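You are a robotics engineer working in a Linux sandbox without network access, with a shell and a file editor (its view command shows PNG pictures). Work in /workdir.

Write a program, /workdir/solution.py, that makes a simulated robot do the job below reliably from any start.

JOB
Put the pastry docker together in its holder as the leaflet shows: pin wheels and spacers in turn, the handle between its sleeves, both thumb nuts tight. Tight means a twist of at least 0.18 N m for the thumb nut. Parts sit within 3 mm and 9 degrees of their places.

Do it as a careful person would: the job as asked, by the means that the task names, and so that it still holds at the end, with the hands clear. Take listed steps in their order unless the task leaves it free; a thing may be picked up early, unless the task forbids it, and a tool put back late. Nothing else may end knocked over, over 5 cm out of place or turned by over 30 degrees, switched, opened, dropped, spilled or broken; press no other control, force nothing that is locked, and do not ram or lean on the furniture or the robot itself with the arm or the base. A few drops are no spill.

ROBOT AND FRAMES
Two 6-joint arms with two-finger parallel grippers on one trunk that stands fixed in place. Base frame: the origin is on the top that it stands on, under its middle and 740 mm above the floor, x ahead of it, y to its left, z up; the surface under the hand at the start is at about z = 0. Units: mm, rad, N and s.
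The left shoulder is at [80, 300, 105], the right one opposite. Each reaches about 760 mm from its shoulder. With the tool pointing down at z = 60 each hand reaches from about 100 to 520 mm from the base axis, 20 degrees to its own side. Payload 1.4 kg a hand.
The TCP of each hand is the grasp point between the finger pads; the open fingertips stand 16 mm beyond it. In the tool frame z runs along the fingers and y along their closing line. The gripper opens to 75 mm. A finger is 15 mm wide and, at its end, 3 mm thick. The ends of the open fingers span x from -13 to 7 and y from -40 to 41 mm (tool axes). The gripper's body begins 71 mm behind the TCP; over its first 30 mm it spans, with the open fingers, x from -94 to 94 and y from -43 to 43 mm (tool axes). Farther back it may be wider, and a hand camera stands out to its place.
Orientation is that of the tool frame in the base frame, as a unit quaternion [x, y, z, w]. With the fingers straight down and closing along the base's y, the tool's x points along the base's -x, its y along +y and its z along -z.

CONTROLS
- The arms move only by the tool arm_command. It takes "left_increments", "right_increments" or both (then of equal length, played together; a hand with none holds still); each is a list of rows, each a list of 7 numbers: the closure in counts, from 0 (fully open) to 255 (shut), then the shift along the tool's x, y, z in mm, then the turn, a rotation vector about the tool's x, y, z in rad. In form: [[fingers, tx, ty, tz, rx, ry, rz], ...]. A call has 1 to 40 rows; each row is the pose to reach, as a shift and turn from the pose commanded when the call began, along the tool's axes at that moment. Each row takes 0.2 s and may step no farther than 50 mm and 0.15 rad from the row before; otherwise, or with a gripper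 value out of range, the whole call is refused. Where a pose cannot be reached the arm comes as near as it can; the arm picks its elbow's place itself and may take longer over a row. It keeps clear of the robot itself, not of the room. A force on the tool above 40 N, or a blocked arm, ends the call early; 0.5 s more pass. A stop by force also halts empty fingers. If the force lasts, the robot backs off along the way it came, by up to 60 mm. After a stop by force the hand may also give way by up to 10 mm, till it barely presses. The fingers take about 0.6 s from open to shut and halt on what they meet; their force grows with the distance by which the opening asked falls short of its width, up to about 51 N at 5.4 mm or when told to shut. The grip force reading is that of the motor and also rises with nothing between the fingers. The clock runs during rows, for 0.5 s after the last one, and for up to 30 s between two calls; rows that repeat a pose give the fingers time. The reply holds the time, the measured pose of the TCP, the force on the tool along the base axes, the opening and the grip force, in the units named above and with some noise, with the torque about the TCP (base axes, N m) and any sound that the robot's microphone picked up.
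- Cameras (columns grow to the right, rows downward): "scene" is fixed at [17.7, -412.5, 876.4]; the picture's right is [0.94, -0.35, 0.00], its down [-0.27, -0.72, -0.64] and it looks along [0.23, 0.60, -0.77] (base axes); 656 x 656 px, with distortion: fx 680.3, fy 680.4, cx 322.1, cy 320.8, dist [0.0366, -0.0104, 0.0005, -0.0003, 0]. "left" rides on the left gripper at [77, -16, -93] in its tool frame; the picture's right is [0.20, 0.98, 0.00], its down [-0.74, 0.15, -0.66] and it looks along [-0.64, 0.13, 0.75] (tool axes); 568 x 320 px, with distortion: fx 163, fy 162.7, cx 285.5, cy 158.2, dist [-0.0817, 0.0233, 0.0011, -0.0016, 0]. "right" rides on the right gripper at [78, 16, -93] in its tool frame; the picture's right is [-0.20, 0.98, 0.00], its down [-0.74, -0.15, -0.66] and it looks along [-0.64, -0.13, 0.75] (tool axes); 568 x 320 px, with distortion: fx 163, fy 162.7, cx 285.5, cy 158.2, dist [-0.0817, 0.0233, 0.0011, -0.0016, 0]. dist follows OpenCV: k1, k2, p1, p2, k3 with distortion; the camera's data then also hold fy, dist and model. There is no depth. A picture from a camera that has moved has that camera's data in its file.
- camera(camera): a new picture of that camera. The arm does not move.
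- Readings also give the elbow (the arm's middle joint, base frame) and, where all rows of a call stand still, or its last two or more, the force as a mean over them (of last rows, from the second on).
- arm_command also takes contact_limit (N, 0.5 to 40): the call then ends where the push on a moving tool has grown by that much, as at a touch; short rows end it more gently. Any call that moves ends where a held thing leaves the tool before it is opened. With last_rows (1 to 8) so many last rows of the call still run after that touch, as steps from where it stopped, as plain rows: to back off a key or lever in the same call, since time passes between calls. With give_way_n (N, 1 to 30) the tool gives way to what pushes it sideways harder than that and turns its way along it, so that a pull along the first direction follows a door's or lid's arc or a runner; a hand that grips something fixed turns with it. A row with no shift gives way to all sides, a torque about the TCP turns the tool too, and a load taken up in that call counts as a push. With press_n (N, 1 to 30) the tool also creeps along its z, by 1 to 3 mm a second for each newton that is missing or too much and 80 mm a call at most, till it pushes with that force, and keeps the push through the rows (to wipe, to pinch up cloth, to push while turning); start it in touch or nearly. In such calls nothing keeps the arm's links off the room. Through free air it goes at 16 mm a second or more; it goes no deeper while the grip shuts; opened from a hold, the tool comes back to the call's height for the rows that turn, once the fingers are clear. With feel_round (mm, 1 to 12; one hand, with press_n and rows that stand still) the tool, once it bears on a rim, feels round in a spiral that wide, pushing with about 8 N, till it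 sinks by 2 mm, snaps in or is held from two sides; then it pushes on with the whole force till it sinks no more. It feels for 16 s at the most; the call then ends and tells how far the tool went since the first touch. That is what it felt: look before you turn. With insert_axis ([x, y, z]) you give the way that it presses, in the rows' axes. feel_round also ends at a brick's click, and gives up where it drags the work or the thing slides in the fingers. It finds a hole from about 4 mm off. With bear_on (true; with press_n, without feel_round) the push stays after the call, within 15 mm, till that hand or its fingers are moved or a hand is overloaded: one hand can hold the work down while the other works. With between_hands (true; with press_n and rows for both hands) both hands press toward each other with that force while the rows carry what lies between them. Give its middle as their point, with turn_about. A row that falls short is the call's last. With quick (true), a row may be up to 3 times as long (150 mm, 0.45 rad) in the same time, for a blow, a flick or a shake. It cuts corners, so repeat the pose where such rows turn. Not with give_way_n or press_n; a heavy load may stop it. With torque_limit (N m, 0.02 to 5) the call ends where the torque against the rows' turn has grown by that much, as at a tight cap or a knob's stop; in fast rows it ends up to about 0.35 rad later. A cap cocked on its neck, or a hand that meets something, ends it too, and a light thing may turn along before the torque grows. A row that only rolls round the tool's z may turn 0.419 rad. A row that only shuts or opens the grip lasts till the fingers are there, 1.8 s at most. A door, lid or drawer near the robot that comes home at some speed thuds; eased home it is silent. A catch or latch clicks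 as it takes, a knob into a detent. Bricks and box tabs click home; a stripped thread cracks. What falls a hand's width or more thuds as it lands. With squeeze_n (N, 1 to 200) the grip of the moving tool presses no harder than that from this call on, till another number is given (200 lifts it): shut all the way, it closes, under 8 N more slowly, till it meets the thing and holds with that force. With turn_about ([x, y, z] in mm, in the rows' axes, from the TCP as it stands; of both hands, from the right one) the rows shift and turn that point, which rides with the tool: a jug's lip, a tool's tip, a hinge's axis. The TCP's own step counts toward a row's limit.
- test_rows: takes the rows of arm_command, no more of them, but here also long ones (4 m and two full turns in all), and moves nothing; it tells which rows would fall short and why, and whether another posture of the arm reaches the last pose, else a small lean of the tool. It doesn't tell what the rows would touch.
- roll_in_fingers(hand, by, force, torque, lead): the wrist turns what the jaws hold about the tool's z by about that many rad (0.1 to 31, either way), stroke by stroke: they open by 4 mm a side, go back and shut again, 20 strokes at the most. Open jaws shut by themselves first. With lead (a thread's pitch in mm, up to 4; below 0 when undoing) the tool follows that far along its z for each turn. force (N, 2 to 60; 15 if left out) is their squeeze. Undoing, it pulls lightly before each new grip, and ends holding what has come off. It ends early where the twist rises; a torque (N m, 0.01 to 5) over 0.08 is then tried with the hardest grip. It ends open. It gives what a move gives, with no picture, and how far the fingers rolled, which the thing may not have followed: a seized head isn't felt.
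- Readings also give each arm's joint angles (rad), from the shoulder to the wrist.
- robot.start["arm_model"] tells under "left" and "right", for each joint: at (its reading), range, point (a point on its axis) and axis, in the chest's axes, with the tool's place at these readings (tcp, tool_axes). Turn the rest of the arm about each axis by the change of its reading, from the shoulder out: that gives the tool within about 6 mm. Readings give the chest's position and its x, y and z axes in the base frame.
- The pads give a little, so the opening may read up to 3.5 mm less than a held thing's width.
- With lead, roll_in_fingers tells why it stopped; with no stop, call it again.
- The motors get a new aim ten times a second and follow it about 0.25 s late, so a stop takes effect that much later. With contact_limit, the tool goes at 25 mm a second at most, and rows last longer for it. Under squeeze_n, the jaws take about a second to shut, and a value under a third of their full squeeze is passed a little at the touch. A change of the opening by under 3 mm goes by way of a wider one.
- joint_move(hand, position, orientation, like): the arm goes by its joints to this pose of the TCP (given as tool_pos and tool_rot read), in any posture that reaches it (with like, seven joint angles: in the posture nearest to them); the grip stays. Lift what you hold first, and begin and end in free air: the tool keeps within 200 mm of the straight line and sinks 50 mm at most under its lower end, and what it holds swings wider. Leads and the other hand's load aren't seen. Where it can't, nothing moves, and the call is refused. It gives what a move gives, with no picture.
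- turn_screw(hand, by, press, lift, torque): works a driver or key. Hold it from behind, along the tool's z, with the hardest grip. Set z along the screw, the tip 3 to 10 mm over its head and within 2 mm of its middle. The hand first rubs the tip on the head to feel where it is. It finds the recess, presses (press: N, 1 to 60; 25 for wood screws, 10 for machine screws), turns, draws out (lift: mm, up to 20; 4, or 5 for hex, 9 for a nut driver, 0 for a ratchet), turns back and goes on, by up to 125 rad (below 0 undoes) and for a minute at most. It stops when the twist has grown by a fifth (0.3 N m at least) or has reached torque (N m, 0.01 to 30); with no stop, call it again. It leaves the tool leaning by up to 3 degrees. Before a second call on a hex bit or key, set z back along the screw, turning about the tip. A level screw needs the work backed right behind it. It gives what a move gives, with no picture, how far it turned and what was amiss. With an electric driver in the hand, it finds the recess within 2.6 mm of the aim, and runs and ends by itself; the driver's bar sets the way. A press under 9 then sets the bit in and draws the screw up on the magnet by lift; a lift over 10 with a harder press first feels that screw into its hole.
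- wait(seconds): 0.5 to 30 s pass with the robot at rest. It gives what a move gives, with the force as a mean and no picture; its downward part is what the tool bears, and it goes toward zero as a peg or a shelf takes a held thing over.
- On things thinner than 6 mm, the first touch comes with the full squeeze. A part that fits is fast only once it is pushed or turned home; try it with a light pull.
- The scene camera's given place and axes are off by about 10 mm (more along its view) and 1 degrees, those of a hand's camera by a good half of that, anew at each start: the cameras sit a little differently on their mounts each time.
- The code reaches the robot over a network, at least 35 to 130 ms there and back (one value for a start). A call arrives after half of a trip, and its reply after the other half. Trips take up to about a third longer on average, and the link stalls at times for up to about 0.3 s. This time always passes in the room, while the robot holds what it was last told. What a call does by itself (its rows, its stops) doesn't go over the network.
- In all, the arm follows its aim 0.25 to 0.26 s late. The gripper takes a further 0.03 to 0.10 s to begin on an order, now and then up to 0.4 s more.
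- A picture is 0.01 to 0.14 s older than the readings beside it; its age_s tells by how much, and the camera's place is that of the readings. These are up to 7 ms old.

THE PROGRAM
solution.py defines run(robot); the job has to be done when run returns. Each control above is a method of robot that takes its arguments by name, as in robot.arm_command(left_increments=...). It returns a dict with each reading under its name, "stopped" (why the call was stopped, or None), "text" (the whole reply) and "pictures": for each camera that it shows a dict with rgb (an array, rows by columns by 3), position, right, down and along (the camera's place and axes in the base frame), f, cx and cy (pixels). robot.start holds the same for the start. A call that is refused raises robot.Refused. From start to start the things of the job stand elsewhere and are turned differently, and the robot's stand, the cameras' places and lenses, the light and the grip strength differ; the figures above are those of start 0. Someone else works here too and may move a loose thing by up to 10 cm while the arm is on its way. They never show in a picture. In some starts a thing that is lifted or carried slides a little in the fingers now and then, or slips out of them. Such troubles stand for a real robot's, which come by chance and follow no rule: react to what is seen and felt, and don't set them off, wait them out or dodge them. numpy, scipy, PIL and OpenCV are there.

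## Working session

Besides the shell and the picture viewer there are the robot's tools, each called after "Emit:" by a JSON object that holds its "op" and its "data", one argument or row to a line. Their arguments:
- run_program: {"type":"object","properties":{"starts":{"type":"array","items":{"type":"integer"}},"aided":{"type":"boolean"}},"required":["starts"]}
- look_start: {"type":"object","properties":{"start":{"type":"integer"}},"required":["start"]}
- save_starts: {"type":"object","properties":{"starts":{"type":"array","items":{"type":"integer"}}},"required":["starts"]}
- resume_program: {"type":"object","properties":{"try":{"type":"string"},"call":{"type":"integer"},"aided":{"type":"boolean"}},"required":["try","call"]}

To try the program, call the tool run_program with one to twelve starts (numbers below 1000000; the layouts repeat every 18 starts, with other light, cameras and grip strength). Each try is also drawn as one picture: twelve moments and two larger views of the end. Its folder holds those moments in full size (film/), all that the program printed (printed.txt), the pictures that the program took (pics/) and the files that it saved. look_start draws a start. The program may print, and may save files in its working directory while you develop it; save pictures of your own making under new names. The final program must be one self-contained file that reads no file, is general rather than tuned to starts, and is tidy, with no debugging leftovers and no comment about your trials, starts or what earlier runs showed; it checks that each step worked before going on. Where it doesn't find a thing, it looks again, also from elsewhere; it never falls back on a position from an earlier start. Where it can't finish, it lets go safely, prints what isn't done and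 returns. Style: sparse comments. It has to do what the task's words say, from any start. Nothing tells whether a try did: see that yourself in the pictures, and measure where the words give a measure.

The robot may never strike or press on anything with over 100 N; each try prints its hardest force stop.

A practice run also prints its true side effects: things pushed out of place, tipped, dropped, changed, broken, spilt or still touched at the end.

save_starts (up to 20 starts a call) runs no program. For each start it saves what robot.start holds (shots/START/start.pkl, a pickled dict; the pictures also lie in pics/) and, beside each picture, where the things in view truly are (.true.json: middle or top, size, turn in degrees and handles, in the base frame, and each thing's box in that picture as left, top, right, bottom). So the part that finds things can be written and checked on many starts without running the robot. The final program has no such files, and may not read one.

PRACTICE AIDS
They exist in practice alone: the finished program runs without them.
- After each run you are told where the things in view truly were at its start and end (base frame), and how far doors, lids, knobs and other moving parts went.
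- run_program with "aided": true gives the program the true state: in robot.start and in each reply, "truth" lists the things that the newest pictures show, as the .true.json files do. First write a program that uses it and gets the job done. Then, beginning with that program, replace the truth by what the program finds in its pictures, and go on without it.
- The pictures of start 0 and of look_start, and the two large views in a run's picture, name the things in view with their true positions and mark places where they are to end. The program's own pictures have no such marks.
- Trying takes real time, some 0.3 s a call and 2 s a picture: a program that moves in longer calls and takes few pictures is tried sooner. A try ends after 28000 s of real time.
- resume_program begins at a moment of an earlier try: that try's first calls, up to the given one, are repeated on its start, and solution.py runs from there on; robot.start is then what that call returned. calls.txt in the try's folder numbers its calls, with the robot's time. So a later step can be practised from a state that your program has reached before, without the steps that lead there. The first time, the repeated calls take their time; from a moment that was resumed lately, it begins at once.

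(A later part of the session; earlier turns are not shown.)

```bash
cd /workdir; cat src/e_*.py src/f_*.py
```

```text
# The scene

SAMPLES = np.random.default_rng(0).normal(size=(1200, 7)) * (np.arange(1200) > 0)[:, None]


def flat_play(pose, spread, turn, rise=0.05, tip=1e-3):
    """The play of a thing that lies on the table, in its own axes."""
    axes = block_diag(pose[:3, :3].T, pose[:3, :3].T)
    return axes * [spread, spread, rise, tip, tip, turn]


def block_round(points, top):
    (x, y), (length, width), angle = cv2.minAreaRect(points[:, :2].astype(np.float32))
    return block(x, y, top, 0, length, width, angle * DEG)


class Thing:
    """Something in the pictures. The columns of play are the ways it may differ from anchor."""

    def __init__(self, kind, pose, play):
        self.kind, self.shape = kind, SHAPES.get(kind)
        self.pose = self.anchor = pose
        self.play = play
        self.landmark = True
        self.support = 0

    @property
    def firmness(self):
        return inv(self.play @ self.play.T)

    @property
    def corners(self):
        return apply(self.pose, self.shape.corners)

    @property
    def middle(self):
        return apply(self.pose, self.shape.centre)

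    @property
    def upright(self):
        return self.kind in ROUND and self.pose[Z, Z] > 0.8

    @property
    def bodies(self):
        bodies = [self.shape.corners] if self.kind in ("wheel", "handle") else self.shape.bodies
        return [apply(self.pose, body) for body in bodies]

    @property
    def balls(self):
        points = apply(self.pose, self.shape.edges[:, :3])
        return np.insert(points[np.unique(points // 20, axis=0, return_index=True)[1]], 3, 5, 1)

    @property
    def blocks(self):
        if self.upright:
            corners = self.corners
            radius = norm(corners[:, :2] - self.middle[:2], axis=1).max()
            return [block(*self.middle[:2], corners[:, Z].max(), radius)]
        return [block_round(body, body[:, Z].max()) for body in self.bodies]

    def hold_at(self, pose, play):
        self.pose = self.anchor = pose
        self.play = play

    def may_hide(self, other, eye):
        near, far = self.middle - eye, other.middle - eye
        share = min(near @ far / (far @ far), 1)
        return norm(near - share * far) < self.shape.radius + share * other.shape.radius

    def search(self, views, others=(), count=400):
        """Moves the thing within its play to where its outline agrees best with the pictures."""
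        best = np.zeros(self.play.shape[1])
        for scale, samples in ((1, count), (0.3, count // 3)):
            steps = best + scale * SAMPLES[:samples, :len(best)]
            poses = self.anchor @ twist(steps @ self.play.T)
            outlines = [view.outline(self, others) for view in views]
            scores = sum(view.agreement(outline, poses) for view, outline in zip(views, outlines))
            scores = scores / (sum(map(len, outlines)) + 1) - 0.005 * (steps ** 2).sum(1)
            best, self.pose = steps[scores.argmax()], poses[scores.argmax()]
        return scores.max()

    def fit(self, views, others=(), radii=(2.5, 1.5, 1, 1)):
        """Fits the pose to the edges; gives the share of the outline that is then seen."""
        for radius in radii:
            hessian = self.firmness
            gradient = -hessian @ untwist(inv(self.anchor) @ self.pose)
            seen = [[0]]
            for view in views:
                outline = view.outline(self, others)
                if len(outline):
                    sighting, place = view.sighting(outline, radius), inv(view.pose) @ self.pose
                    misses, slopes = view.residuals(apply(place, sighting[:, :3]), sighting)
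                    weights = sighting[:, 7] / (1 + (misses / radius) ** 2)
                    slopes = slopes @ adjoint(place) * weights[:, None]
                    hessian = hessian + slopes.T @ slopes
                    gradient = gradient + slopes.T @ (misses * weights)
                    seen.append(sighting[:, 7] ** 2 * (np.abs(misses) < 0.7))
            self.pose = self.pose @ twist(np.linalg.solve(hessian, gradient))
        return np.concatenate(seen).mean()


class Scene:
    """Keeps the things and the arms' calibration in agreement with all pictures."""

    ARM_PLAY = np.r_[[1.5 * DEG] * 3, [2.5 * DEG] * 3, [3] * 3, [0.6 * DEG] * 2, [6, 6, 9], [DEG] * 3]

    def __init__(self, arms):
        self.arms = arms
        self.views, self.tips, self.things = [], [], []
        self.calibrated = False

    def adjust(self, views, rounds, tolerance):
        """Bundle adjustment of these views, the things in them and, at first, the calibration."""
        arms = [] if self.calibrated else self.arms
        things = list({thing: None for view in views for thing in view.sightings})
        sizes = [17] * len(arms) + [6] * len(things)
        columns = dict(zip(arms + things, np.split(np.arange(sum(sizes)), np.cumsum(sizes))))
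        prior = block_diag(*[np.diag(self.ARM_PLAY ** -2) for _ in arms],
                           *[thing.firmness for thing in things])
        slacks = {}
        for _ in range(rounds if things else 0):
            state = [arm.errors for arm in arms]
            state += [untwist(inv(thing.anchor) @ thing.pose) for thing in things]
            hessian, gradient = prior.copy(), -prior @ np.concatenate(state)
            for view, sighting in self.tips if arms else []:
                misses, slopes = view.residuals(apply(inv(view.arm.mount), sighting[:, :3]), sighting)
                slopes, used = -slopes * sighting[:, 7:], columns[view.arm][11:]
                hessian[np.ix_(used, used)] += slopes.T @ slopes
                gradient[used] += slopes.T @ (misses * sighting[:, 7])
            for view in views:
                if view.sightings:
                    used = np.concatenate([columns[key] for key in (view.arm, *view.sightings)
                                           if key in columns])
                    normal = self.view_equations(view, tolerance)
                    slack = np.linalg.solve(normal[:6, :6], normal[:6, 6:])
                    normal = normal[6:, 6:] - normal[6:, :6] @ slack
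                    hessian[np.ix_(used, used)] += normal[:-1, :-1]
                    gradient[used] += normal[:-1, -1]
                    slacks[view] = slack, used
            step = np.linalg.solve(hessian, gradient)
            for arm in arms:
                arm.errors = arm.errors + step[columns[arm]]
            for thing in things:
                thing.pose = thing.pose @ twist(step[columns[thing]])
            for view, (slack, used) in slacks.items():
                view.slack = slack @ np.r_[-step[used], 1]
        for view in views:
            view.slack = view.slack * (view in slacks)
            view.pose = view.arm.camera(view.posture)[0] @ twist(view.slack)

    def view_equations(self, view, tolerance):
        """Normal equations over the view's own slack, its arm's errors and the things in it."""
        pose, effects = view.arm.camera(view.posture)
        back = inv(pose @ twist(view.slack))
        sightings = list(view.sightings.values())
        owner = np.repeat(np.arange(len(sightings)), [len(each) for each in sightings])
        places = [back @ thing.pose for thing in view.sightings]
        points = np.vstack([apply(place, each[:, :3]) for place, each in zip(places, sightings)])
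        misses, slopes = view.residuals(points, np.vstack(sightings))
        weights = np.vstack(sightings)[:, 7] / (1 + (misses / tolerance) ** 2)
        rows = [-slopes] if self.calibrated else [-slopes, -slopes @ effects]
        rows += [slopes @ adjoint(place) * (owner == i)[:, None] for i, place in enumerate(places)]
        rows = np.column_stack(rows + [misses - slopes @ view.slack]) * weights[:, None]
        normal = rows.T @ rows
        normal[:6, :6] += inv(self.wobble(effects) @ self.wobble(effects).T)
        return normal

    @staticmethod
    def wobble(effects):
        """The ways in which a camera may stand off its calibrated pose."""
        return np.hstack([effects[:, :6] * 0.2 * DEG, np.diag([0.3] * 3 + [0.001] * 3)])

    def register(self, views, radii):
        """Adjusts to the edges of the known things."""
        for radius in radii:
            for view in views:
                view.sightings = {}
                for thing in self.things:
                    near = norm(thing.middle - view.pose[:3, 3]) < 560
                    if near and thing.landmark and view.locate(thing.corners)[1].mean() > 0.3:
                        outline = view.outline(thing, self.things)
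                        if len(outline) > 12:
                            view.sightings[thing] = view.sighting(outline, radius)
            self.adjust(views, 2, radius)

    def bootstrap(self):
        """A first calibration, from blobs of colour that several pictures show."""
        for arm in self.arms:
            for _ in range(3):
                rows = [view.residuals(apply(inv(arm.mount), sighting[:, :3]), sighting)
                        for view, sighting in self.tips if view.arm is arm]
                misses, slopes = map(np.concatenate, zip(*rows))
                arm.errors[11:14] -= np.linalg.lstsq(slopes[:, :3], misses, rcond=None)[0]
        for view in self.views:
            view.pose = view.arm.camera(view.posture)[0]
            view.cover_hand()
        blobs = [(view, *blob) for view in self.views for blob in view.blobs()]
        tones = np.array([tone for _, tone, _ in blobs])
        for radius in (45, 35, 25, 18, 12, 10):
            spots = np.array([view.ground(pixel, 10)[0] for view, _, pixel in blobs])
            distances = norm(spots[:, None] - spots, axis=2) + 1e3 * (tones[:, None] != tones)
            left = np.ones(len(blobs), bool)
            for view in self.views:
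                view.sightings = {}
            while left.any():
                seed = np.argmax(np.exp(-2 * (distances / radius) ** 2) @ left * left)
                group = [i for i in np.argsort(-distances[seed]) if left[i] and distances[seed, i] < radius]
                left[group] = False
                play = flat_play(np.eye(4), 50, 1e-3, 10 if tones[seed] == BLACK else 2)
                thing = Thing(None, shift(*spots[group].mean(0)), play)
                for i in group if len(group) > 1 else []:
                    blobs[i][0].sightings[thing] = point_sighting([0, 0, 0], blobs[i][2], 1.5)
            self.adjust(self.views, 3, radius / 4)


# Finding things

CELL = 2.5
MAP = np.stack(np.meshgrid(np.arange(60, 680, CELL), np.arange(-720, 900, CELL), 8.0,
                           indexing="ij"), -1)[:, :, 0]
COUNTS = {"holder": 1, "frame": 1, "plate": 1, "handle": 1, "wheel": 5, "spacer": 4,
          "sleeve": 2, "nut": 2}
TONES = {"spacer": BLUE, "sleeve": BLACK, "nut": BLACK, "handle": RED}
RESTS = {"wheel": [shift()], "holder": [shift()],
         "spacer": [shift(), shift(0, -6, 11) @ ON_SIDE],
         "sleeve": [shift(), shift(0, -24, 11.3) @ ON_SIDE],
         "nut": [shift(), shift(0, -7, 12.4) @ ON_SIDE],
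         "handle": [shift(-59), shift(-59, -12, 12) @ ON_SIDE],
         "plate": [shift(z=13), shift()],
         "frame": [shift(0, -64, 15) @ spin(X, -94.8 * DEG) @ spin(Z, turn) for turn in (0, np.pi)]}


def footprint(corners, size):
    rim = cv2.convexHull((corners[:, ::-1] * 16).round().astype(np.int32))
    return cv2.fillConvexPoly(np.zeros(size, np.float32), rim, 1, shift=4)


def grown(mask, cells):
    return cv2.dilate(mask, cv2.getStructuringElement(cv2.MORPH_ELLIPSE, (2 * cells + 1,) * 2))


def covered(things, cells):
    mask = np.zeros(MAP.shape[:2], np.float32)
    for thing in things:
        mask += footprint((thing.corners - MAP[0, 0])[:, :2] / CELL, mask.shape)
    return grown(mask, cells) > 0


def patches(mask):
    count, labels = cv2.connectedComponents(mask.astype(np.uint8))
    return [MAP[labels == label] for label in range(1, count)]


def best_views(views, thing, count=4):
    corners, middle = thing.corners, thing.middle
    sharpness = [view.locate(corners)[1].mean() ** 3 * view.pose[Z, 3]
                 / norm(view.pose[:3, 3] - middle) ** 2 for view in views]
    return [views[i] for i in np.argsort(sharpness)[::-1][:count]
            if sharpness[i] > max(0.4 * max(sharpness), 3e-4)]


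def examine(kind, pose, views, others, spread=4.0):
    """A thing of this kind fitted near the pose, with the support that the pictures give it."""
    found = Thing(kind, pose, None)
    views = best_views(views, found)
    turn = {"wheel": 0.15, "nut": 0.2}.get(kind, 1e-3) if found.upright else 0.02 * spread
    for phase in (0, 15 * DEG, 30 * DEG)[:(1 + 2 * (kind == "wheel")) * bool(views)]:
        thing = Thing(kind, pose @ spin(Z, phase), flat_play(pose, spread, turn))
        thing.search(views, others)
        thing.support = thing.fit(views, others)
        found = max(found, thing, key=lambda each: each.support)
    return found


class TopMap:
    """The tones of the table top as a set of pictures shows it."""

    def __init__(self, views, tall=()):
        self.views = views
        self.tones = np.zeros(MAP.shape[:2] + (4,), np.float32)
        total = np.full(MAP.shape[:2], 1e-4, np.float32)
        for view in views:
            pixels, seen = view.locate(MAP)
            clear = view.without([apply(inv(view.pose), thing.corners) for thing in tall])
            weight = seen * (view.pose[Z, 3] / norm(MAP - view.pose[:3, 3], axis=2)) ** 5
            weight *= view.sample(clear.astype(np.float32), pixels)
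            self.tones += weight[..., None] * view.sample(view.tones(), pixels)
            total += weight
        self.tones /= total[..., None]

    def leaflets(self):
        """Blocks for the leaflets, which stand at the back and lean away."""
        taken = (self.tones.sum(2) > 0.55).astype(np.uint8)
        closed = cv2.morphologyEx(taken, cv2.MORPH_CLOSE, np.ones((11, 11)))
        wide = cv2.morphologyEx(closed, cv2.MORPH_OPEN, np.ones((3, 75)))
        blocks = []
        for patch in patches(taken & grown(wide, 4)):
            if patch[:, X].max() > 620 and len(patch) > 1500:
                foot = patch[patch[:, X] < patch[:, X].min() + 45]
                yaw = (block_round(foot, 0)[6] + np.pi / 4) % (np.pi / 2) - np.pi / 4
                foot = apply(spin(Z, -yaw), foot)
                (near, right, _), (_, left, _) = foot.min(0), foot.max(0)
                middle = apply(spin(Z, yaw), [near + 156, (left + right) / 2, 0])
                blocks.append(block(*middle[:2], 300, 0, 300, left - right + 6, yaw, 0.25))
        return blocks

    def clutter(self, things, blocks):
        """Blocks for whatever else stands on the table."""
        taken = (self.tones.sum(2) > 0.45) & ~covered(things, 20) & (clearance(MAP[:, :, None], 0, blocks) > 45)
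        taken = cv2.morphologyEx(taken.astype(np.uint8), cv2.MORPH_OPEN, np.ones((7, 7)))
        return [block_round(patch, 62) for patch in patches(taken) if patch[:, X].max() > 130]

    def proposals(self, kind, rest, allowed):
        """Poses at which the map has the kind's tone and form, the best first."""
        corners, tones = apply(rest, SHAPES[kind].corners), self.tones[..., TONES.get(kind, PALE)]
        size = int(norm(corners[:, :2], axis=1).max() / CELL) + 8
        yaws = np.arange(0, np.pi, 4 if kind in ROUND and rest[Z, Z] > 0.9 else 10 * DEG)
        scores = []
        for yaw in yaws:
            rim, shape = apply(spin(Z, yaw), corners)[:, :2] / CELL, (2 * size + 1,) * 2
            whole = footprint(rim + size, shape)
            core = footprint(rim * 0.65 + size, shape) if kind == "wheel" else whole
            around = grown(whole, 6) - grown(whole, 2)
            scores.append(cv2.filter2D(tones, -1, core / core.sum() - 1.3 * around / around.sum()))
        best, yaws = np.max(scores, 0), yaws[np.argmax(scores, 0)]
        peaks = np.argwhere((best == cv2.dilate(best, np.ones((9, 9)))) & (best > 0.15) & allowed)
        return [shift(*MAP[row, column, :2]) @ spin(Z, yaws[row, column])
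                for row, column in sorted(peaks, key=lambda peak: -best[tuple(peak)])]

    def candidates(self, kind, count, allowed, things, fallen):
        found = []
        for rest in RESTS[kind] if fallen else RESTS[kind][:kind != "frame"]:
            for spot in self.proposals(kind, rest, allowed)[:count + 3]:
                turns = {"handle": (0, np.pi), "frame": (0, np.pi),
                         "holder": (np.pi * (spot[Y, X] > 0),)}.get(kind, (0,))
                found += [examine(kind, spot @ spin(Z, turn) @ rest, self.views, things) for turn in turns]
        for spot in self.proposals("board", shift(), allowed)[:3 * (kind == "frame")]:
            boards = [examine("laden board", spot @ spin(Z, turn * np.pi / 2), self.views, things, 6)
                      for turn in range(4)]
            board = max(boards, key=lambda each: each.support)
            found.append(examine(kind, board.pose @ ON_BOARD, self.views, things, 1.5))
        return found

    def complete(self, things, kinds, blocks, fallen=False):
        """Adds to things those of these kinds that it lacks and the pictures show."""
        open_ground = clearance(MAP[:, :, None], 0, blocks) > 5
        for kind in kinds:
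            missing = COUNTS[kind] - sum(thing.kind == kind for thing in things)
            rivals = [thing for thing in things if thing.kind in COUNTS]
            found = self.candidates(kind, missing, open_ground & ~covered(rivals, 1), things, fallen)
            taken = []
            for thing in sorted(found, key=lambda thing: -thing.support):
                alone = all(norm(thing.middle - other.middle) > 22 for other in taken)
                if alone and len(taken) < missing and thing.support > 0.42:
                    thing.hold_at(thing.pose, flat_play(thing.pose, 10, 0.1))
                    taken.append(thing)
            things += taken
```

```bash
cd /workdir; cat src/g_*.py src/h_*.py
```

```text
# The work place

INNER_STANCES = [(0, 210, 330, 15, 0, 70), (-5, 300, 340, 25, 0, 45), (0, 210, 330, 15, 0, 0),
                 (-10, 230, 360, 25, -30, 80), (-15, 310, 330, 20, -20, 95),
                 (-45, 260, 350, 20, -25, 90), (-50, 330, 350, 30, 0, 40), (-70, 220, 330, 15, 0, 0),
                 (-35, 190, 300, 5, 0, 0), (-68, 300, 350, 20, 25, -90),
                 (-45, 330, 330, 20, 20, -95), (-25, 300, 330, 15, 25, -90),
                 (-20, 230, 360, 25, 30, -80)]
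OUTER_STANCES = [(20, 230, 360, 25, -30, 80), (25, 300, 330, 15, -20, 90), (35, 200, 300, 5, 0, 0),
                 (55, 300, 330, 15, -25, 90), (70, 220, 330, 15, 0, 0), (85, 250, 350, 20, -25, 90)]


class Table(Scene):
    """Knows what stands where, and moves the arms among it to look."""

    def __init__(self, robot):
        super().__init__([Arm(robot, side) for side in ("left", "right")])
        self.robot = robot
        self.fixed = [block(930, 0, 900, 0, 1000, 3000, 0, 0.25)]
        self.floor = 85
        self.sides = [-420, 420]
        self.active = None

    def obstacles(self, arm, without=()):
        blocks = [block(0, 0, 900, 30), block(0, 0, 70, 60), block(1190, 0, 900, 0, 1000, 3000)]
        for other in self.arms if arm is not None else []:
            if other is not arm:
                base, hand = other.chain.base, other.tool(other.rest)[:3, 3]
                x, y, _ = hand - base
                blocks.append(block(*(base + hand)[:2] / 2, 900, 100, np.hypot(x, y), 0, np.arctan2(y, x)))
        blocks += [block(0, side + np.sign(side) * 500, 900, 0, 3000, 1000) for side in self.sides]
        return blocks + self.fixed + [each for thing in self.things if thing not in without
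                                      for each in thing.blocks]

    def go(self, arm, posture, opening=None):
        if self.active not in (None, arm):
            self.park(self.active)
        self.active = arm
        arm.travel(posture, self.obstacles(arm) + [block(0, 0, self.floor, 0, 3000, 3000)], opening)

    def stances(self, arm, rows, room=12):
        """Those of the stances, mirrored to the arm's side, that are free."""
        mirror = [arm.outward, 1, 1, 1, arm.outward, arm.outward]
        postures = np.array([arm.chain.stance(*np.multiply(row, mirror)) for row in rows])
        return list(postures[arm.gap(postures, self.obstacles(arm), 75) > room])

    def park(self, arm):
        free = self.stances(arm, [(swing, 170, 340, 10, 0, 0) for swing in range(60, -21, -20)])
        if not free:
            raise Setback("no room to put the arm aside")
        self.go(arm, free[0])
        arm.rest, self.active = free[0], None

    def picture(self, arm):
        arm.reply = self.robot.wait(seconds=0.6)
        return View(arm, self.robot.camera(camera=arm.side)["pictures"][arm.side])

    def sweep(self, arm, postures):
        views = []
        for posture in postures:
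            try:
                self.go(arm, posture, (75, 30)[len(views) % 2])
                views.append(self.picture(arm))
            except Setback:
                continue
        return views

    def missing(self):
        return [kind for kind, count in COUNTS.items()
                if sum(thing.kind == kind for thing in self.things) < count]

    def widen(self):
        """The arms may go a little beyond the outermost part: the walls are farther."""
        spots = np.array([thing.corners[:, Y].mean() for thing in self.things] + [0])
        self.sides = [min(self.sides[0], spots.min() - 200), max(self.sides[1], spots.max() + 125)]

    def take_stock(self):
        top = TopMap(self.views)
        leaflets = top.leaflets()
        for _ in range(2):
            top.complete(self.things, self.missing(), leaflets)
            self.register(self.views, (2.5, 1.5, 1))
            if not self.missing():
                break
        self.fixed = leaflets + top.clutter(self.things, leaflets)
        self.widen()

    def survey(self):
        """Calibrates both arms and finds the parts, from pictures taken all over the table."""
        self.park(self.arms[0])
        for arm in self.arms[::-1]:
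            views = self.sweep(arm, self.stances(arm, INNER_STANCES))
            if len(views) < 8:
                raise Setback("the table could not be looked over")
            self.views += views
            self.tips += [(views[first], fingertips(views[first::2])) for first in (0, 1)]
        self.bootstrap()
        self.take_stock()
        visited = []
        for arm in self.arms * 3:
            outermost = max([thing.middle[Y] * arm.outward for thing in self.things], default=0)
            fresh = [posture for posture in self.stances(arm, OUTER_STANCES)
                     if not any(np.allclose(posture, other) for other in visited)]
            if fresh and (self.missing() or outermost > 480):
                visited += fresh
                self.views += self.sweep(arm, fresh)
                self.register(self.views, (3, 1.5))
                self.take_stock()
        self.views, self.calibrated, self.floor = [], True, 0
        for thing in list(self.things):
            self.note(thing, thing.pose)
            if thing.kind in ("frame", "plate"):
                kind, seat = ("board", ON_BOARD) if thing.kind == "frame" else ("rack", shift(z=13))
                pose = thing.pose @ inv(seat)
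                self.things.append(Thing(kind, pose, flat_play(pose, 1.5, 0.02)))

    @staticmethod
    def note(thing, pose):
        thing.hold_at(pose, flat_play(pose, 0.6, 0.01))

    def look(self, arm):
        """A picture that fixes where the hand truly is, and how it holds its load."""
        view = self.picture(arm)
        if arm.load is not None:
            self.measure_load(view, arm.load)
            view.cover_hand(arm.load.bodies)
        self.register([view], (4, 2.5, 1.5, 1))
        arm.local = view.pose @ inv(arm.camera(view.posture)[0])
        return view

    @staticmethod
    def measure_load(view, load):
        close = copy.copy(view)
        close.pose, close.clear = view.arm.mount, view.without([])
        hand = Thing(None, shift(), None)
        hand.shape = Shape()
        for body in hand_bodies(view.opening):
            hand.shape.solid(body)
        pads, own = adjoint(inv(load.pose) @ shift(z=9)), np.eye(6)[:, 5:]
        spins = {"wheel": 0.15, "nut": 0.03, "spacer": 1e-3, "sleeve": 1e-3}
        best = None
        for slide, pivot in ((1.5, 0.04), (5, 0.2)):
            play = np.hstack([pads * [slide, 0.4, slide, 0.015, pivot, 0.015], own * spins.get(load.kind, 0)])
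            trial = Thing(load.kind, load.pose, play)
            trial.search([close], [hand], 1200)
            trial.support = trial.fit([close], [hand])
            if best is None or trial.support > best.support + 0.06:
                best = trial
        load.pose, load.support = best.pose, best.support

    def refind(self, thing, view):
        """Fits a thing anew near its known place; tells whether it is still there."""
        others = [other for other in self.things if other is not thing]
        found = max((examine(thing.kind, thing.pose, [view], others, spread) for spread in (2, 6)),
                    key=lambda each: each.support)
        thing.support = found.support
        if found.support > 0.4:
            self.note(thing, found.pose)
        return found.support > 0.4

    def search(self, kind, near, views=()):
        """Looks for a thing that is gone from its place, first around near, then everywhere."""
        views, count = list(views), len(self.things)
        tall = [thing for thing in self.things if thing.middle[Z] > 30]
        stops = [(arm, posture) for arm in self.arms
                 for posture in self.stances(arm, INNER_STANCES + OUTER_STANCES)]

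        def distance(stop):
            camera = stop[0].camera(stop[1])[0]
            spot = camera[:3, 3] - camera[:3, Z] * camera[Z, 3] / min(camera[Z, Z], -0.7) / 2
            return norm((spot - near)[:2]) + 120 * (stop[0] is not self.active)

        while stops:
            for _ in range(min(len(stops), 2 if len(views) < 4 else 4)):
                arm, posture = stops.pop(np.argmin([distance(stop) for stop in stops]))
                self.go(arm, posture, 75)
                views.append(self.look(arm))
            TopMap(views[-12:], tall).complete(self.things, [kind], self.fixed, True)
            for thing in self.things[count:]:
                self.note(thing, thing.pose)
            if len(self.things) > count:
                return self.widen()
        raise Setback(f"no {kind} was found")


# Planning

def grip(point, tilt, pad, turn=np.eye(4)):
    """The tool's pose in a part's frame, with the pad's point (x, z) at this point of the part."""
    return shift(*point) @ turn @ spin(Y, -tilt * DEG) @ DOWN @ shift(-pad[0], 0, -pad[1])


TILTS = {24: 0, 32: 0.5, 16: 0.5, 40: 3, 6: 3, -12: 5, -28: 7, 52: 7}
LOW_GRIPS = [(cost, grip((0, 0, 7.5), tilt, (0, 10.5))) for tilt, cost in TILTS.items()]
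GRIPS = {
    "wheel": LOW_GRIPS[:-1], "spacer": LOW_GRIPS, "nut": LOW_GRIPS,
    "sleeve": [(cost + extra, grip((0, 0, height), tilt, (-2, 6)))
               for tilt, cost in TILTS.items() for height, extra in ((28, 0), (18, 1.5))],
    "handle": [(abs(lean) / 10 + abs(tilt - 20) / 15,
                grip((48, 0, 12.2), tilt, (0, 8.5), spin(X, lean * DEG) @ spin(Z, turn)))
               for lean in (0, -12, 12, -25, 25, -45, 45) for turn in (0, np.pi)
               for tilt in (-15, 5, 20, 35)],
    "plate": [(cost + extra, grip((0, 0, 2.5), tilt, pad)) for tilt, cost in TILTS.items()
              for pad, extra in (((0, 9.5), 0), ((3, 13.8), 6))],
    "frame": [(abs(tilt - 40) / 5, grip((BAR, 0, 45), tilt, (-2, 6), spin(X, np.pi / 2) @ spin(Z, -np.pi / 2)))
              for tilt in (26, 33, 40, 47)]}
WIDTHS = {"wheel": 52, "spacer": 21.5, "sleeve": 22, "nut": 25, "handle": 22.5, "plate": 29.5,
          "frame": 10}
AZIMUTH = 15 * DEG
HOVER = 65


def turns(kind):
    """The turns about its own axis that leave a part as it was."""
    step = AZIMUTH if kind in ROUND else np.pi if kind == "plate" else 2 * np.pi
    return spin(Z, np.arange(0, 6.28, step))


class Place:
    """Where a part is to go: an offset from another thing, and the way down to there."""

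    def __init__(self, kind, base, offset, entry, release=0.0):
        self.kind, self.base, self.offset, self.entry = kind, base, offset, entry
        self.heights = [entry + (16 if entry > 0 else HOVER), entry + 2, release]
        self.screwed = kind == "nut" and entry > 0

    @property
    def pose(self):
        return self.offset if self.base is None else self.base.pose @ self.offset


def rate(arm, tools, heights, blocks, opening):
    """How good each tool pose is to come down to, and minus infinity where it cannot be done."""
    postures = arm.solve(shift(z=np.reshape(heights, (-1,) + (1,) * (tools.ndim - 2))) @ tools)
    hand = hand_balls(opening, arm.drawn_mount[:3, 3])
    lowest = (apply(tools, hand[:, :3])[..., Z] - hand[:, 3]).min(-1) + min(heights)
    margin = arm.chain.margin(postures).min(0)
    postures[:, (lowest < -0.5) | (margin < 0.04)] = np.nan
    gaps = arm.gap(postures, blocks, opening).min(0)
    strain = np.abs(postures[0, ..., 4:]).sum(-1) + 3 * np.maximum(-0.7 - postures[-1, ..., 2], 0)
    return np.where(gaps > 2.5, np.minimum(gaps, 14) + 20 * np.minimum(margin, 0.25) - 2 * strain, -np.inf)


def rate_picks(arm, kind, pose, grips, blocks):
    ways = turns(kind)
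    if kind in ROUND and pose[Z, Z] < 0.8:
        centre = shift(*SHAPES[kind].centre)
        ways = np.concatenate([ways, centre @ spin(X, np.pi) @ inv(centre) @ ways])
    tools = pose @ ways @ grips[:, None]
    return rate(arm, tools, [HOVER, 30, 0], blocks, min(WIDTHS[kind] + 22, 75)), tools


def rate_places(arm, place, grips, blocks):
    """Like rate_picks; also for how many steps of azimuth the hand can then turn clockwise."""
    tools = place.pose @ turns(place.kind) @ grips[:, None]
    scores = rate(arm, tools, place.heights, blocks, WIDTHS[place.kind] + 14)
    strokes = np.zeros(scores.shape, int)
    if place.screwed:
        ahead = np.array([np.roll(scores, step, 1) for step in range(8)])
        worst = np.minimum.accumulate(ahead)[3:] + 3 * np.arange(5)[:, None, None]
        scores, strokes = worst.max(0), worst.argmax(0) + 3
    return scores, tools, strokes


def best_transfer(arms, kind, pose, place, obstacles):
    """The best way to bring a part straight to the place: its score, the arm and the pick pose."""
    costs, grips = map(np.array, zip(*GRIPS[kind]))
    best = -np.inf, None, None
    for arm in arms:
        blocks = obstacles(arm)
        scores, tools = rate_picks(arm, kind, pose, grips, blocks)
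        usable = np.isfinite(scores.max(1))
        if usable.any():
            ends = rate_places(arm, place, grips[usable], blocks)[0].max(1)
            scores = scores[usable] + (ends - costs[usable])[:, None]
            if scores.max() > best[0]:
                best = scores.max(), arm, tools[usable][np.unravel_index(scores.argmax(), scores.shape)]
    return best


def free_spots(kind, near, blocks):
    """Resting poses for a part on open table, the handiest first."""
    spots = grid(range(170, 440, 45), range(-405, 590, 45)).T
    spots = spots[np.argsort(norm((spots - [280, near[Y]]) * [1.5, 1], axis=1))]
    rest = RESTS[kind][-1 if kind == "plate" else 0]
    yaws = [0] if kind in ROUND else np.arange(0, 6.28 / (1 + (kind == "plate")), np.pi / 4)
    for spot, yaw in itertools.product(spots, yaws):
        pose = shift(*spot) @ spin(Z, yaw) @ rest
        if clearance(Thing(kind, pose, None).balls[:, :3], 0, blocks) > 35:
            yield pose


def best_relay(arms, part, place, obstacles):
    """A free spot on the way to the place, with the arm and pick pose that get the part there."""
    costs, grips = map(np.array, zip(*GRIPS[part.kind]))
    able = [arm for arm in arms
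            if np.isfinite(rate_picks(arm, part.kind, part.pose, grips, obstacles(arm, False))[0].max())]
    near = (part.middle + place.pose[:3, 3]) / 2
    spots = free_spots(part.kind, near, obstacles(None)) if able else []
    best = -np.inf, None, None, None
    for tried, pose in enumerate(itertools.islice(spots, 80)):
        stop = Place(part.kind, None, pose, 0)
        there, arm, tool = best_transfer(able, part.kind, part.pose, stop, lambda arm: obstacles(arm, False))
        if arm is not None:
            score = there + best_transfer(arms, part.kind, pose, place, obstacles)[0]
            best = max(best, (score, arm, tool, stop), key=lambda option: option[0])
        if best[0] > 50 - 2 * tried:
            break
    return best
```

```bash
cd /workdir; cat src/i_*.py; cat dev/harness.py dev/off.py dev/t16.py dev/t5.py dev/t11.py dev/lay.py
```

```text
# The job

HEIGHTS = {"wheel": 14, "spacer": 12, "sleeve": 48, "handle": 24}
STEPS = ([("frame", 0)] + [("wheel", AXLE), ("spacer", AXLE)] * 4 + [("wheel", AXLE)]
         + [("sleeve", BAR), ("handle", BAR), ("sleeve", BAR), ("plate", 0), ("nut", AXLE), ("nut", BAR)])
TAPS = [(0, 0), (0, 0), (1, 0), (-1, 0), (0.5, 0.87), (-0.5, -0.87), (-0.5, 0.87), (0.5, -0.87),
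        (2, 0), (-2, 0)]
TIGHT = 0.45


class Job:
    def __init__(self, robot):
        self.table = Table(robot)
        self.arms = self.table.arms
        self.done = 0
        self.places = []
        self.frame = None
        self.lost = None

    def lay_out(self):
        """Works out every part's seat; the frame stands in for itself until it is seated."""
        holders = [thing for thing in self.table.things if thing.kind == "holder"]
        if not holders:
            raise Setback("the holder was not found")
        seat = Place("frame", holders[0], shift(z=HOLDER_TOP), 15)
        self.frame = Thing("frame", seat.pose, np.diag([0.8, 0.8, 0.3, 0.012, 0.005, 0.02]))
        self.places, stacks = [seat], {AXLE: 5, BAR: 5}
        for kind, rod in STEPS[1:]:
            height = {"plate": SHOULDER, "nut": SHOULDER + 5}.get(kind) or stacks[rod]
            release = max(SHOULDER - height - 3, 0) if kind in HEIGHTS else 0
            self.places.append(Place(kind, self.frame, shift(rod, 0, height), STUD_TOP - height, release))
            if kind in HEIGHTS:
                stacks[rod] += HEIGHTS[kind]

    def loose(self, kind):
        return [thing for thing in self.table.things
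                if thing.kind == kind and thing.landmark and thing is not self.frame]

    def plan(self, parts, place, later=()):
        """The next move toward the place: score, part, arm, pick pose and where the part goes."""
        def obstacles(part):
            def blocks(arm, ahead=True):
                gone = [thing for thing in self.table.things if ahead and thing.kind in gone_by_then]
                extra = [each for thing in later if ahead for each in thing.blocks]
                return self.table.obstacles(arm, [part] + gone) + extra
            return blocks

        gone_by_then = {thing.kind for thing in later} - {place.kind, "sleeve"}
        options = []
        for part in parts:
            score, arm, tool = best_transfer(self.arms, part.kind, part.pose, place, obstacles(part))
            options.append((score + 2 * (arm is self.table.active), part, arm, tool, place))
        for part in parts:
            if max(option[0] for option in options) == -np.inf:
                score, arm, tool, stop = best_relay(self.arms, part, place, obstacles(part))
                options.append((score, part, arm, tool, stop))
        best = max(options, key=lambda option: option[0])
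        if best[0] == -np.inf:
            raise Setback(f"no way was found to take the {place.kind}")
        return best[1:]

    def make_room(self):
        """Moves the parts that would be out of reach once the docker has grown."""
        for part in [thing for kind in WIDTHS for thing in self.loose(kind) if kind != "frame"]:
            last = max(i for i, place in enumerate(self.places) if place.kind == part.kind)
            later = [Thing(place.kind, place.pose, None) for place in self.places[:last]]
            try:
                _, arm, tool, stop = self.plan([part], self.places[last], later)
                if stop.base is None:
                    self.pick(arm, part, tool)
                    self.set_down(arm, stop)
            except Setback:
                self.recover()
                self.empty_hands()

    def pick(self, arm, part, tool):
        table, opening = self.table, min(WIDTHS[part.kind] + 22, 75)
        table.go(arm, arm.solve(shift(z=HOVER) @ tool), opening)
        before, view = part.pose, table.look(arm)
        if not table.refind(part, view):
            table.things.remove(part)
            self.lost = part, [view]
            raise Setback(f"the {part.kind} is gone from its place")
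        tool = (shift(*(part.pose - before)[:3, 3]) if part.upright else part.pose @ inv(before)) @ tool
        if rate(arm, tool[None], [30, 0], table.obstacles(arm, [part]), opening)[0] == -np.inf:
            raise Setback(f"there is no room at the {part.kind}")
        above = shift(z=part.corners[:, Z].max() - part.middle[Z] + 10 * (part.kind != "sleeve")) @ tool
        try:
            arm.slide(above)
            arm.settle(above, 1.2, 2)
            arm.slide(tool)
            arm.settle(tool, 0.7)
            arm.set_fingers(0, squeeze_n=200)
            if not -4.5 < arm.opening - WIDTHS[part.kind] < 3:
                raise Setback(f"the {part.kind} was missed")
        except Setback:
            arm.set_fingers(opening)
            raise
        table.things.remove(part)
        part.pose, arm.load = inv(arm.tool()) @ part.pose, part
        arm.slide(shift(z=HOVER) @ tool, 22)

    def seat_pose(self, arm, place):
        """The tool pose that seats the load as it is held, and the stroke that is free there."""
        hold = inv(arm.load.pose)
        if place.kind in ROUND:
            if hold[Z, Z] > 0:
                centre = shift(*arm.load.shape.centre)
                hold = centre @ spin(X, np.pi) @ inv(centre) @ hold
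            hold = spin(Z, np.arctan2(hold[X, Y], hold[Y, Y])) @ hold
        scores, tools, strokes = rate_places(arm, place, hold[None], self.table.obstacles(arm))
        turn = norm(untwist(inv(arm.tool()) @ tools[0])[:, 3:], axis=1)
        best = np.argmax(scores[0] + 4 * (turn < 0.13))
        if scores[0, best] == -np.inf:
            raise Setback(f"the {place.kind} is held awkwardly")
        return tools[0, best], strokes[0, best] * AZIMUTH

    def line_up(self, arm, place):
        """Brings the load over the place and measures both; gives what seat_pose gives."""
        looked = False
        for _ in range(5):
            goal, stroke = self.seat_pose(arm, place)
            hover = shift(z=place.heights[0]) @ goal
            miss = untwist(inv(arm.tool()) @ hover)
            if norm(miss[:3]) > 12 or norm(miss[3:]) > 0.2:
                self.table.go(arm, arm.solve(hover))
            elif looked:
                return goal, stroke
            self.table.look(arm)
            looked = True
            if arm.opening < WIDTHS[place.kind] - 6:
                raise Setback(f"the {place.kind} slipped out")
        raise Setback(f"the {place.kind} could not be lined up")

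    def release(self, arm, place, retreat):
        """Lets go; gives the part, at the place."""
        part, arm.load = arm.load, None
        arm.set_fingers(min(WIDTHS[part.kind] + 16, 75))
        self.lost = part, []
        part.pose = place.pose
        arm.slide(retreat, 22)
        return part

    def set_down(self, arm, stop):
        goal, _ = self.line_up(arm, stop)
        arm.slide(shift(z=5) @ goal)
        arm.press(2, 3)
        part = self.release(arm, stop, shift(z=HOVER) @ goal)
        self.table.note(part, stop.pose)
        self.table.things.append(part)
        self.lost = None

    def insert(self, arm, place):
        """Feels the load onto its rod, or the frame into its holes; gives what seat_pose gives."""
        pitch = 3 if place.kind in HEIGHTS or place.kind == "frame" else 1.6
        for tap in TAPS:
            goal, stroke = self.line_up(arm, place)
            sight = spin(Z, heading(goal))[:3, :2] @ tap * pitch
            above = shift(*sight[:2], place.entry + 3) @ goal
            arm.slide(above)
            arm.settle(above, 0.4)
            arm.press(6 if place.kind == "frame" else 3, 6)
            if place.screwed:
                self.turn(arm, shift(*sight[:2]) @ place.pose, -stroke, press_n=2, insert_axis=arm.down)
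            if place.entry - (arm.tool() - goal)[Z, 3] > (5 if place.kind == "frame" else 3.3):
                return shift(*sight[:2]) @ goal, stroke
            arm.slide(shift(z=14) @ arm.tool())
        raise Setback(f"the {place.kind} would not go on")

    def push_home(self, arm, goal, height):
        """Presses, and wriggles if need be, till the tool is down to this height over goal."""
        for wriggle in (0, 0, 1.2, 2):
            if (arm.tool() - goal)[Z, 3] < height:
                return True
            angles = np.arange(8) * np.pi / 3.5
            rows = np.column_stack([np.sin(angles), np.sin(2 * angles), np.zeros((8, 4))]) * wriggle
            rows[:, :3] = rows[:, :3] @ arm.tool()[:3, :3]
            arm.command(rows[:8 if wriggle else 4], press_n=5, insert_axis=arm.down)
        return (arm.tool() - goal)[Z, 3] < height

    def lower(self, arm, place, goal):
        """Takes a ring down its rod as far as the hand has room."""
        heights = np.arange((arm.tool() - goal)[Z, 3], 1.5, -3)
        postures = arm.solve(shift(z=heights) @ goal)
        free = np.logical_and.accumulate(arm.gap(postures, self.table.obstacles(arm), arm.opening + 14) > 4)
        if free.sum() > 1:
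            arm.slide(shift(z=heights[free][-1]) @ goal, 10)

    @staticmethod
    def turn(arm, axis, angle, step=8 * DEG, **options):
        angles = np.linspace(0, angle, int(abs(angle) / step) + 2)[1:]
        return arm.follow(arm.solve(axis @ spin(Z, angles) @ inv(axis) @ arm.tool()), **options)

    def screw(self, arm, place, goal, stroke):
        """Runs the nut down in strokes, then tightens it in small steps by the wrist's torque."""
        axis, height, turned = place.pose, place.entry - 5.5, stroke
        arm.load = None
        while turned < 20 * np.pi:
            arm.set_fingers(37)
            start = shift(z=height) @ goal
            back = spin(Z, np.linspace(heading(inv(start) @ arm.tool()) * 0 - stroke, 0, 6)[1:])
            arm.follow(arm.solve(axis @ back @ inv(axis) @ start), quick=True)
            arm.settle(start, 1, 2)
            arm.set_fingers(0, squeeze_n=25)
            stopped = self.turn(arm, axis, -stroke, torque_limit=0.22)
            left = stroke + untwist(arm.tool() @ inv(start))[5]
            turned += stroke - left
            height = max(place.entry - 5.5 - (turned - stroke) / (2 * np.pi), 0)
            if stopped and self.tighten(arm, axis, left):
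                return
            if stopped:
                arm.set_fingers(37)
                self.turn(arm, axis, -stroke - untwist(arm.tool() @ inv(start))[5])
        raise Setback("the nut did not get tight")

    def tighten(self, arm, axis, room):
        arm.set_fingers(0, squeeze_n=200)
        torques = [0]
        for _ in range(int(room / (3 * DEG))):
            self.turn(arm, axis, -3 * DEG)
            torques.append(arm.reading("wrist_torque")[Z])
            if min(torques[-2:]) > TIGHT:
                return True
        return False

    def fit_part(self, arm, place):
        goal, stroke = self.insert(arm, place)
        part, retreat = arm.load, shift(z=place.heights[0] + 6) @ goal
        if place.kind == "nut":
            self.screw(arm, place, goal, stroke)
            arm.load, retreat = part, shift(z=place.heights[0]) @ arm.tool()
        elif place.kind in HEIGHTS:
            if self.push_home(arm, goal, place.entry - 20):
                self.lower(arm, place, goal)
        elif not self.push_home(arm, goal, 1.5):
            raise Setback(f"the {place.kind} does not go home")
        if place.kind == "frame":
            retreat = goal @ shift(z=-55)
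        self.confirm(arm, place, self.release(arm, place, retreat))

    def confirm(self, arm, place, part):
        if place.kind == "frame":
            part = self.frame
        part.landmark = part is self.frame
        view = self.table.look(arm)
        part.support = examine(part.kind, place.pose, [view], self.table.things, 1).support
        self.table.things.append(part)
        self.lost = None

    def recover(self):
        """Gets the hand up and clear after a setback, and finds what has been lost."""
        arm = self.table.active
        if arm is None:
            return
        if arm.load is not None and arm.opening < WIDTHS[arm.load.kind] - 6:
            arm.load.pose = arm.tool() @ arm.load.pose
            self.lost, arm.load = (arm.load, []), None
        for rise in (25, 25):
            up = shift(z=rise) @ arm.tool()
            if arm.tool()[Z, 3] < 185 and arm.chain.margin(arm.solve(up)) > 0:
                arm.slide(up)
        if self.lost is not None:
            (part, views), self.lost = self.lost, None
            self.table.search(part.kind, part.middle, views)

    def empty_hands(self):
        for arm in self.arms:
            if arm.load is not None:
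                hold = inv(arm.load.pose)[None]
                blocks = self.table.obstacles(arm)
                for pose in free_spots(arm.load.kind, arm.tool()[:3, 3], blocks):
                    stop = Place(arm.load.kind, None, pose, 0)
                    if rate_places(arm, stop, hold, blocks)[0].max() > 5:
                        self.set_down(arm, stop)
                        break

    def mount(self, place):
        trouble, held_setbacks = None, 0
        for _ in range(12):
            try:
                if trouble is not None:
                    self.recover()
                    trouble = None
                arm = self.table.active
                if arm is not None and arm.load is not None:
                    held_setbacks += 1
                    if held_setbacks % 2 == 0:
                        self.empty_hands()
                        continue
                    stop = place
                else:
                    if not self.loose(place.kind):
                        self.table.search(place.kind, place.pose[:3, 3])
                    part, arm, tool, stop = self.plan(self.loose(place.kind), place)
                    self.pick(arm, part, tool)
                if stop is place:
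                    return self.fit_part(arm, place)
                self.set_down(arm, stop)
            except Setback as setback:
                trouble = setback
        raise trouble or Setback(f"the {place.kind} did not get to its place")

    def prepare(self):
        self.table.survey()
        self.table.park(self.table.active)
        self.lay_out()
        self.make_room()

    def work(self):
        self.prepare()
        for place in self.places:
            self.mount(place)
            self.done += 1

    def withdraw(self):
        self.empty_hands()
        if self.table.active is not None:
            self.table.park(self.table.active)


def run(robot):
    job = Job(robot)
    try:
        job.work()
    except Setback as setback:
        print(f"Stopped: {setback}.")
        print("Not fitted:", ", ".join(kind for kind, _ in STEPS[job.done:]))
    try:
        job.withdraw()
    except Setback as setback:
        print(f"The hand could not be put aside: {setback}.")


# ---- development harness (not part of the final program)
import pickle, time, traceback, sys, os
np.set_printoptions(precision=1, suppress=True, linewidth=200)
cv2.setNumThreads(1)
class Logged:
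    def __init__(s, robot):
        s.robot, s.start, s.Refused = robot, robot.start, robot.Refused
        s.log = [('start', {}, s.strip(robot.start))]; s.last = robot.start; s.truth = robot.start.get('truth')
    def strip(s, r):
        r = dict(r)
        if r.get('pictures'): r['pictures'] = {k: {a: b for a, b in p.items() if a != 'rgb'} for k, p in r['pictures'].items()}
        return r
    def __getattr__(s, name):
        if name.startswith('__'): raise AttributeError(name)
        def call(**k):
            try: r = getattr(s.robot, name)(**k)
            except s.Refused as e:
                s.log.append((name, k, {'refused': str(e)})); raise
            s.log.append((name, k, s.strip(r)))
            if 'left_tool_pos' in r: s.last = r
            return r
        return call
    def save(s): pickle.dump(s.log, open('log.pkl', 'wb'))
def logged(f):
    def run(robot):
        r = Logged(robot)
        try: f(r)
        finally: r.save()
    return run
import os; os.environ['OMP_NUM_THREADS']='1'; os.environ['OPENBLAS_NUM_THREADS']='1'
import pickle,glob,time,sys
from sol import *
from mont import mont,rundir
np.set_printoptions(precision=1,suppress=True,linewidth=200)
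class Fake:
    Refused=KeyError
def load(run):
    d=rundir(run); L=pickle.load(open(d+'/log.pkl','rb')); r=Fake(); r.start=L[0][2]; r.dir=d; r.log=L
    arms={h:Arm(r,h) for h in('left','right')}; pics=[]; last=r.start; truth={}
    files=sorted([f for f in glob.glob(d+'/pics/*.png') if '/000_' not in f],key=lambda f:int(os.path.basename(f).split('_')[0]))
    for i,(n,k,x) in enumerate(L):
        if 'left_tool_pos' in x: last=x
        for t in x.get('truth') or []: truth.setdefault((t['name'],*t['centre']),t)
        if n=='camera':
            f=files.pop(0)
            if k['camera']=='scene': continue
            h=k['camera']; p=dict(x['pictures'][h]); p['rgb']=cv2.imread(f)[:,:,::-1]; pics.append((i,h,p,last))
    return r,arms,pics,list(truth.values())
def view(arms,pic):
    i,h,p,last=pic; arms[h].reply=last; v=View(arms[h],p); v.i=i; return v
def bgr(im): return np.ascontiguousarray(np.clip(im[...,::-1],0,255).astype(np.uint8))
RUNS=['22.0','22.1']+[f'23.{i}' for i in range(2,8)]
def overlay(v,things,k=3,box=None,others=()):
    im=cv2.resize(bgr(v.rgb),None,fx=k,fy=k,interpolation=cv2.INTER_CUBIC)
    for t in things:
        for u in (v.outline(t,[o for o in others if o is not t])[:,3:5]+.5)*k-.5:
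            x,y=int(round(u[0])),int(round(u[1])); im[max(0,y):y+2,max(0,x):x+2]=(0,255,0)
    if box is not None:
        u=(v.locate(np.array(box[0],float))[0]*k).astype(int).clip(0,[568*k,320*k]); r=box[1]*k; im=np.pad(im,((r,r),(r,r),(0,0)))[u[1]:u[1]+2*r,u[0]:u[0]+2*r]
    return im
from t11 import *
# offline: stock taking on the survey logs and planning of every step
class T2(Table):
    def __init__(s,S):
        Scene.__init__(s,S.arms); s.views=S.views; s.tips=S.tips; s.fixed=[]; s.floor=0; s.sides=[-420,420]; s.active=None; s.truth=S.truth
for run in sys.argv[1:] if __name__=='__main__' else []:
    t=time.time(); S=boot(run); T=T2(S); T.take_stock(); print(run,'%.0fs'%(time.time()-t),T.missing(),align(T),np.round(T.sides))
    print('  ',' '.join('%s%.0f'%(t.kind[:2],t.support*100) for t in T.things)); print(np.array(T.fixed)[:,[0,1,5,6]][np.array(T.fixed)[:,2]>99].tolist().__repr__()[:0],*np.array(T.fixed)[:,[0,1,5,6]][np.array(T.fixed)[:,2]>99])
    T.views=[]; T.tips=[]
    for a in T.arms: a.robot=None
    pickle.dump(T,open(f'/tmp/tab{run}.pkl','wb'))
from off import *
def boot(run,sel=None,tips=True):
    r,arms,pics,truth=load(run); S=Scene(list(arms.values())); S.truth=truth; S.extra=[]
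    for h,a in arms.items():
        P=[p for p in pics if p[1]==h]; V=[view(arms,p) for p in P]; n=len([v for v in V if abs(v.opening-50)>4])
        S.views+=V[:n]; S.extra+=V[n:]
        for w in(75,30):
            W=[v for v in V if abs(v.opening-w)<4]; S.tips.append((W[0],fingertips(W)))
    S.bootstrap()
    for v in S.extra: v.cover_hand(); v.pose=v.arm.camera(v.posture)[0]
    return S
if __name__=='__main__':
  ims=[]
  for run in RUNS:
    t=time.time(); S=boot(run); print(run,'%.1fs'%(time.time()-t),[len(s) for _,s in S.tips])
    for a in S.arms:
        e=np.concatenate([v.residuals(apply(inv(v.pose)@th.pose,s[:,:3]),s)[0] for v in S.views if v.arm is a for th,s in v.sightings.items()])
        print('  ',a.side,len(e)//2,np.median(abs(e)).round(2),np.degrees(a.errors[:6]),a.errors[6:9],np.degrees(a.errors[9:11]),a.errors[11:14],np.degrees(a.errors[14:]),np.concatenate([v.residuals(apply(inv(a.mount),s[:,:3]),s)[0] for v,s in S.tips if v.arm is a]))
    xs,ys=np.meshgrid(np.arange(660,0,-2.5),np.arange(900,-600,-2.5),indexing='ij'); P=np.stack([xs,ys,0*xs+8],-1); acc=0; W=1e-9
    for v in S.views:
        uv,ok=v.locate(P); d=norm(P-v.pose[:3,3],axis=-1); w=(ok*(v.pose[2,3]/d)**2*(300/d)**2)[...,None]; acc=acc+w*v.sample(v.image/v.wood*[200,150,90],uv); W=W+w
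    ims.append(bgr(acc/W))
  mont(ims,'../v/a.png',3,1)
from t9 import *
from t5 import boot
def align(S):
    A=[];B=[]
    for th in S.things:
        T=np.array([x['centre'] for x in S.truth if NAMES.get(x['name'])==th.kind]+[[9e3,0,0]],float); d=norm(T[:,:2]-th.middle[:2],axis=1)
        if d.min()<40 and th.kind!='board': A.append(th.middle[0]+1j*th.middle[1]); B.append(T[d.argmin()]@[1,1j,0])
    A=np.array(A);B=np.array(B); k=np.vdot(A-A.mean(),B-B.mean())/np.vdot(A-A.mean(),A-A.mean()); r=k/abs(k); e=(A-A.mean())*r+B.mean()-B
    return 'n%d rot %.2f scale %.4f org %s rms %.2f max %.1f'%(len(A),np.degrees(np.angle(k)),abs(k),np.round(B.mean()-A.mean()*r,1),np.sqrt(np.mean(abs(e)**2)),abs(e).max())
if __name__=='__main__':
 for run in sys.argv[1:]:
    t=time.time(); S=boot(run); M=TopMap(S.views); print(run,'map %.1f'%(time.time()-t))
    al=(MAP[...,0]>65)&(MAP[...,0]<660); o=''
    for k,n in COUNT.items():
        C=M.candidates(k,n,al,S.things,False); C.sort(key=lambda c:-c.support-c.match*.5); o+=' '+k+':'+','.join('%.0f/%.0f'%(c.support*100,c.match*100) for c in C[:n+1])
        S.things+=[c for c in C[:n] if c.support>.25]
    print(o,'%.1f'%(time.time()-t))
    for th in S.things: th.anchor=th.pose; th.play=flat_play(th.pose,20,.1 if th.kind not in('spacer','sleeve') else 1e-3)
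    S.register(S.views,(2.5,1.5,1,.8)); print('  ',align(S),'%.1f'%(time.time()-t))
    for a in S.arms:
        if 0: print('  ',a.side,np.degrees(a.errors[:6]),a.errors[6:9],np.degrees(a.errors[9:11]),a.errors[11:14],np.degrees(a.errors[14:]),np.concatenate([v.residuals(apply(inv(a.mount),s[:,:3]),s)[0] for v,s in S.tips if v.arm is a]))
        a.robot=None
    for v in S.views+S.extra: v.__dict__.pop('image',0); v.__dict__.pop('field',0)
    pickle.dump(S,open(f'/tmp/reg{run}.pkl','wb'))
import json,glob,pickle,numpy as np
for s in range(18):
    T={}
    for f in glob.glob(f'/workdir/shots/{s}/pics/*.true.json'):
        for t in json.load(open(f))['things']: T[(t['name'],tuple(np.round(t['centre'])))]=t
    o={}
    for (n,c),t in T.items(): o.setdefault(n,[]).append((int(c[0]),int(c[1]))+((int(t['yaw']),) if n in('docker frame','docker handle','cheek plate') else ()))
    print(s,'; '.join(f"{k.split()[-1]}:"+' '.join(','.join(map(str,x)) for x in v) for k,v in sorted(o.items())))
```

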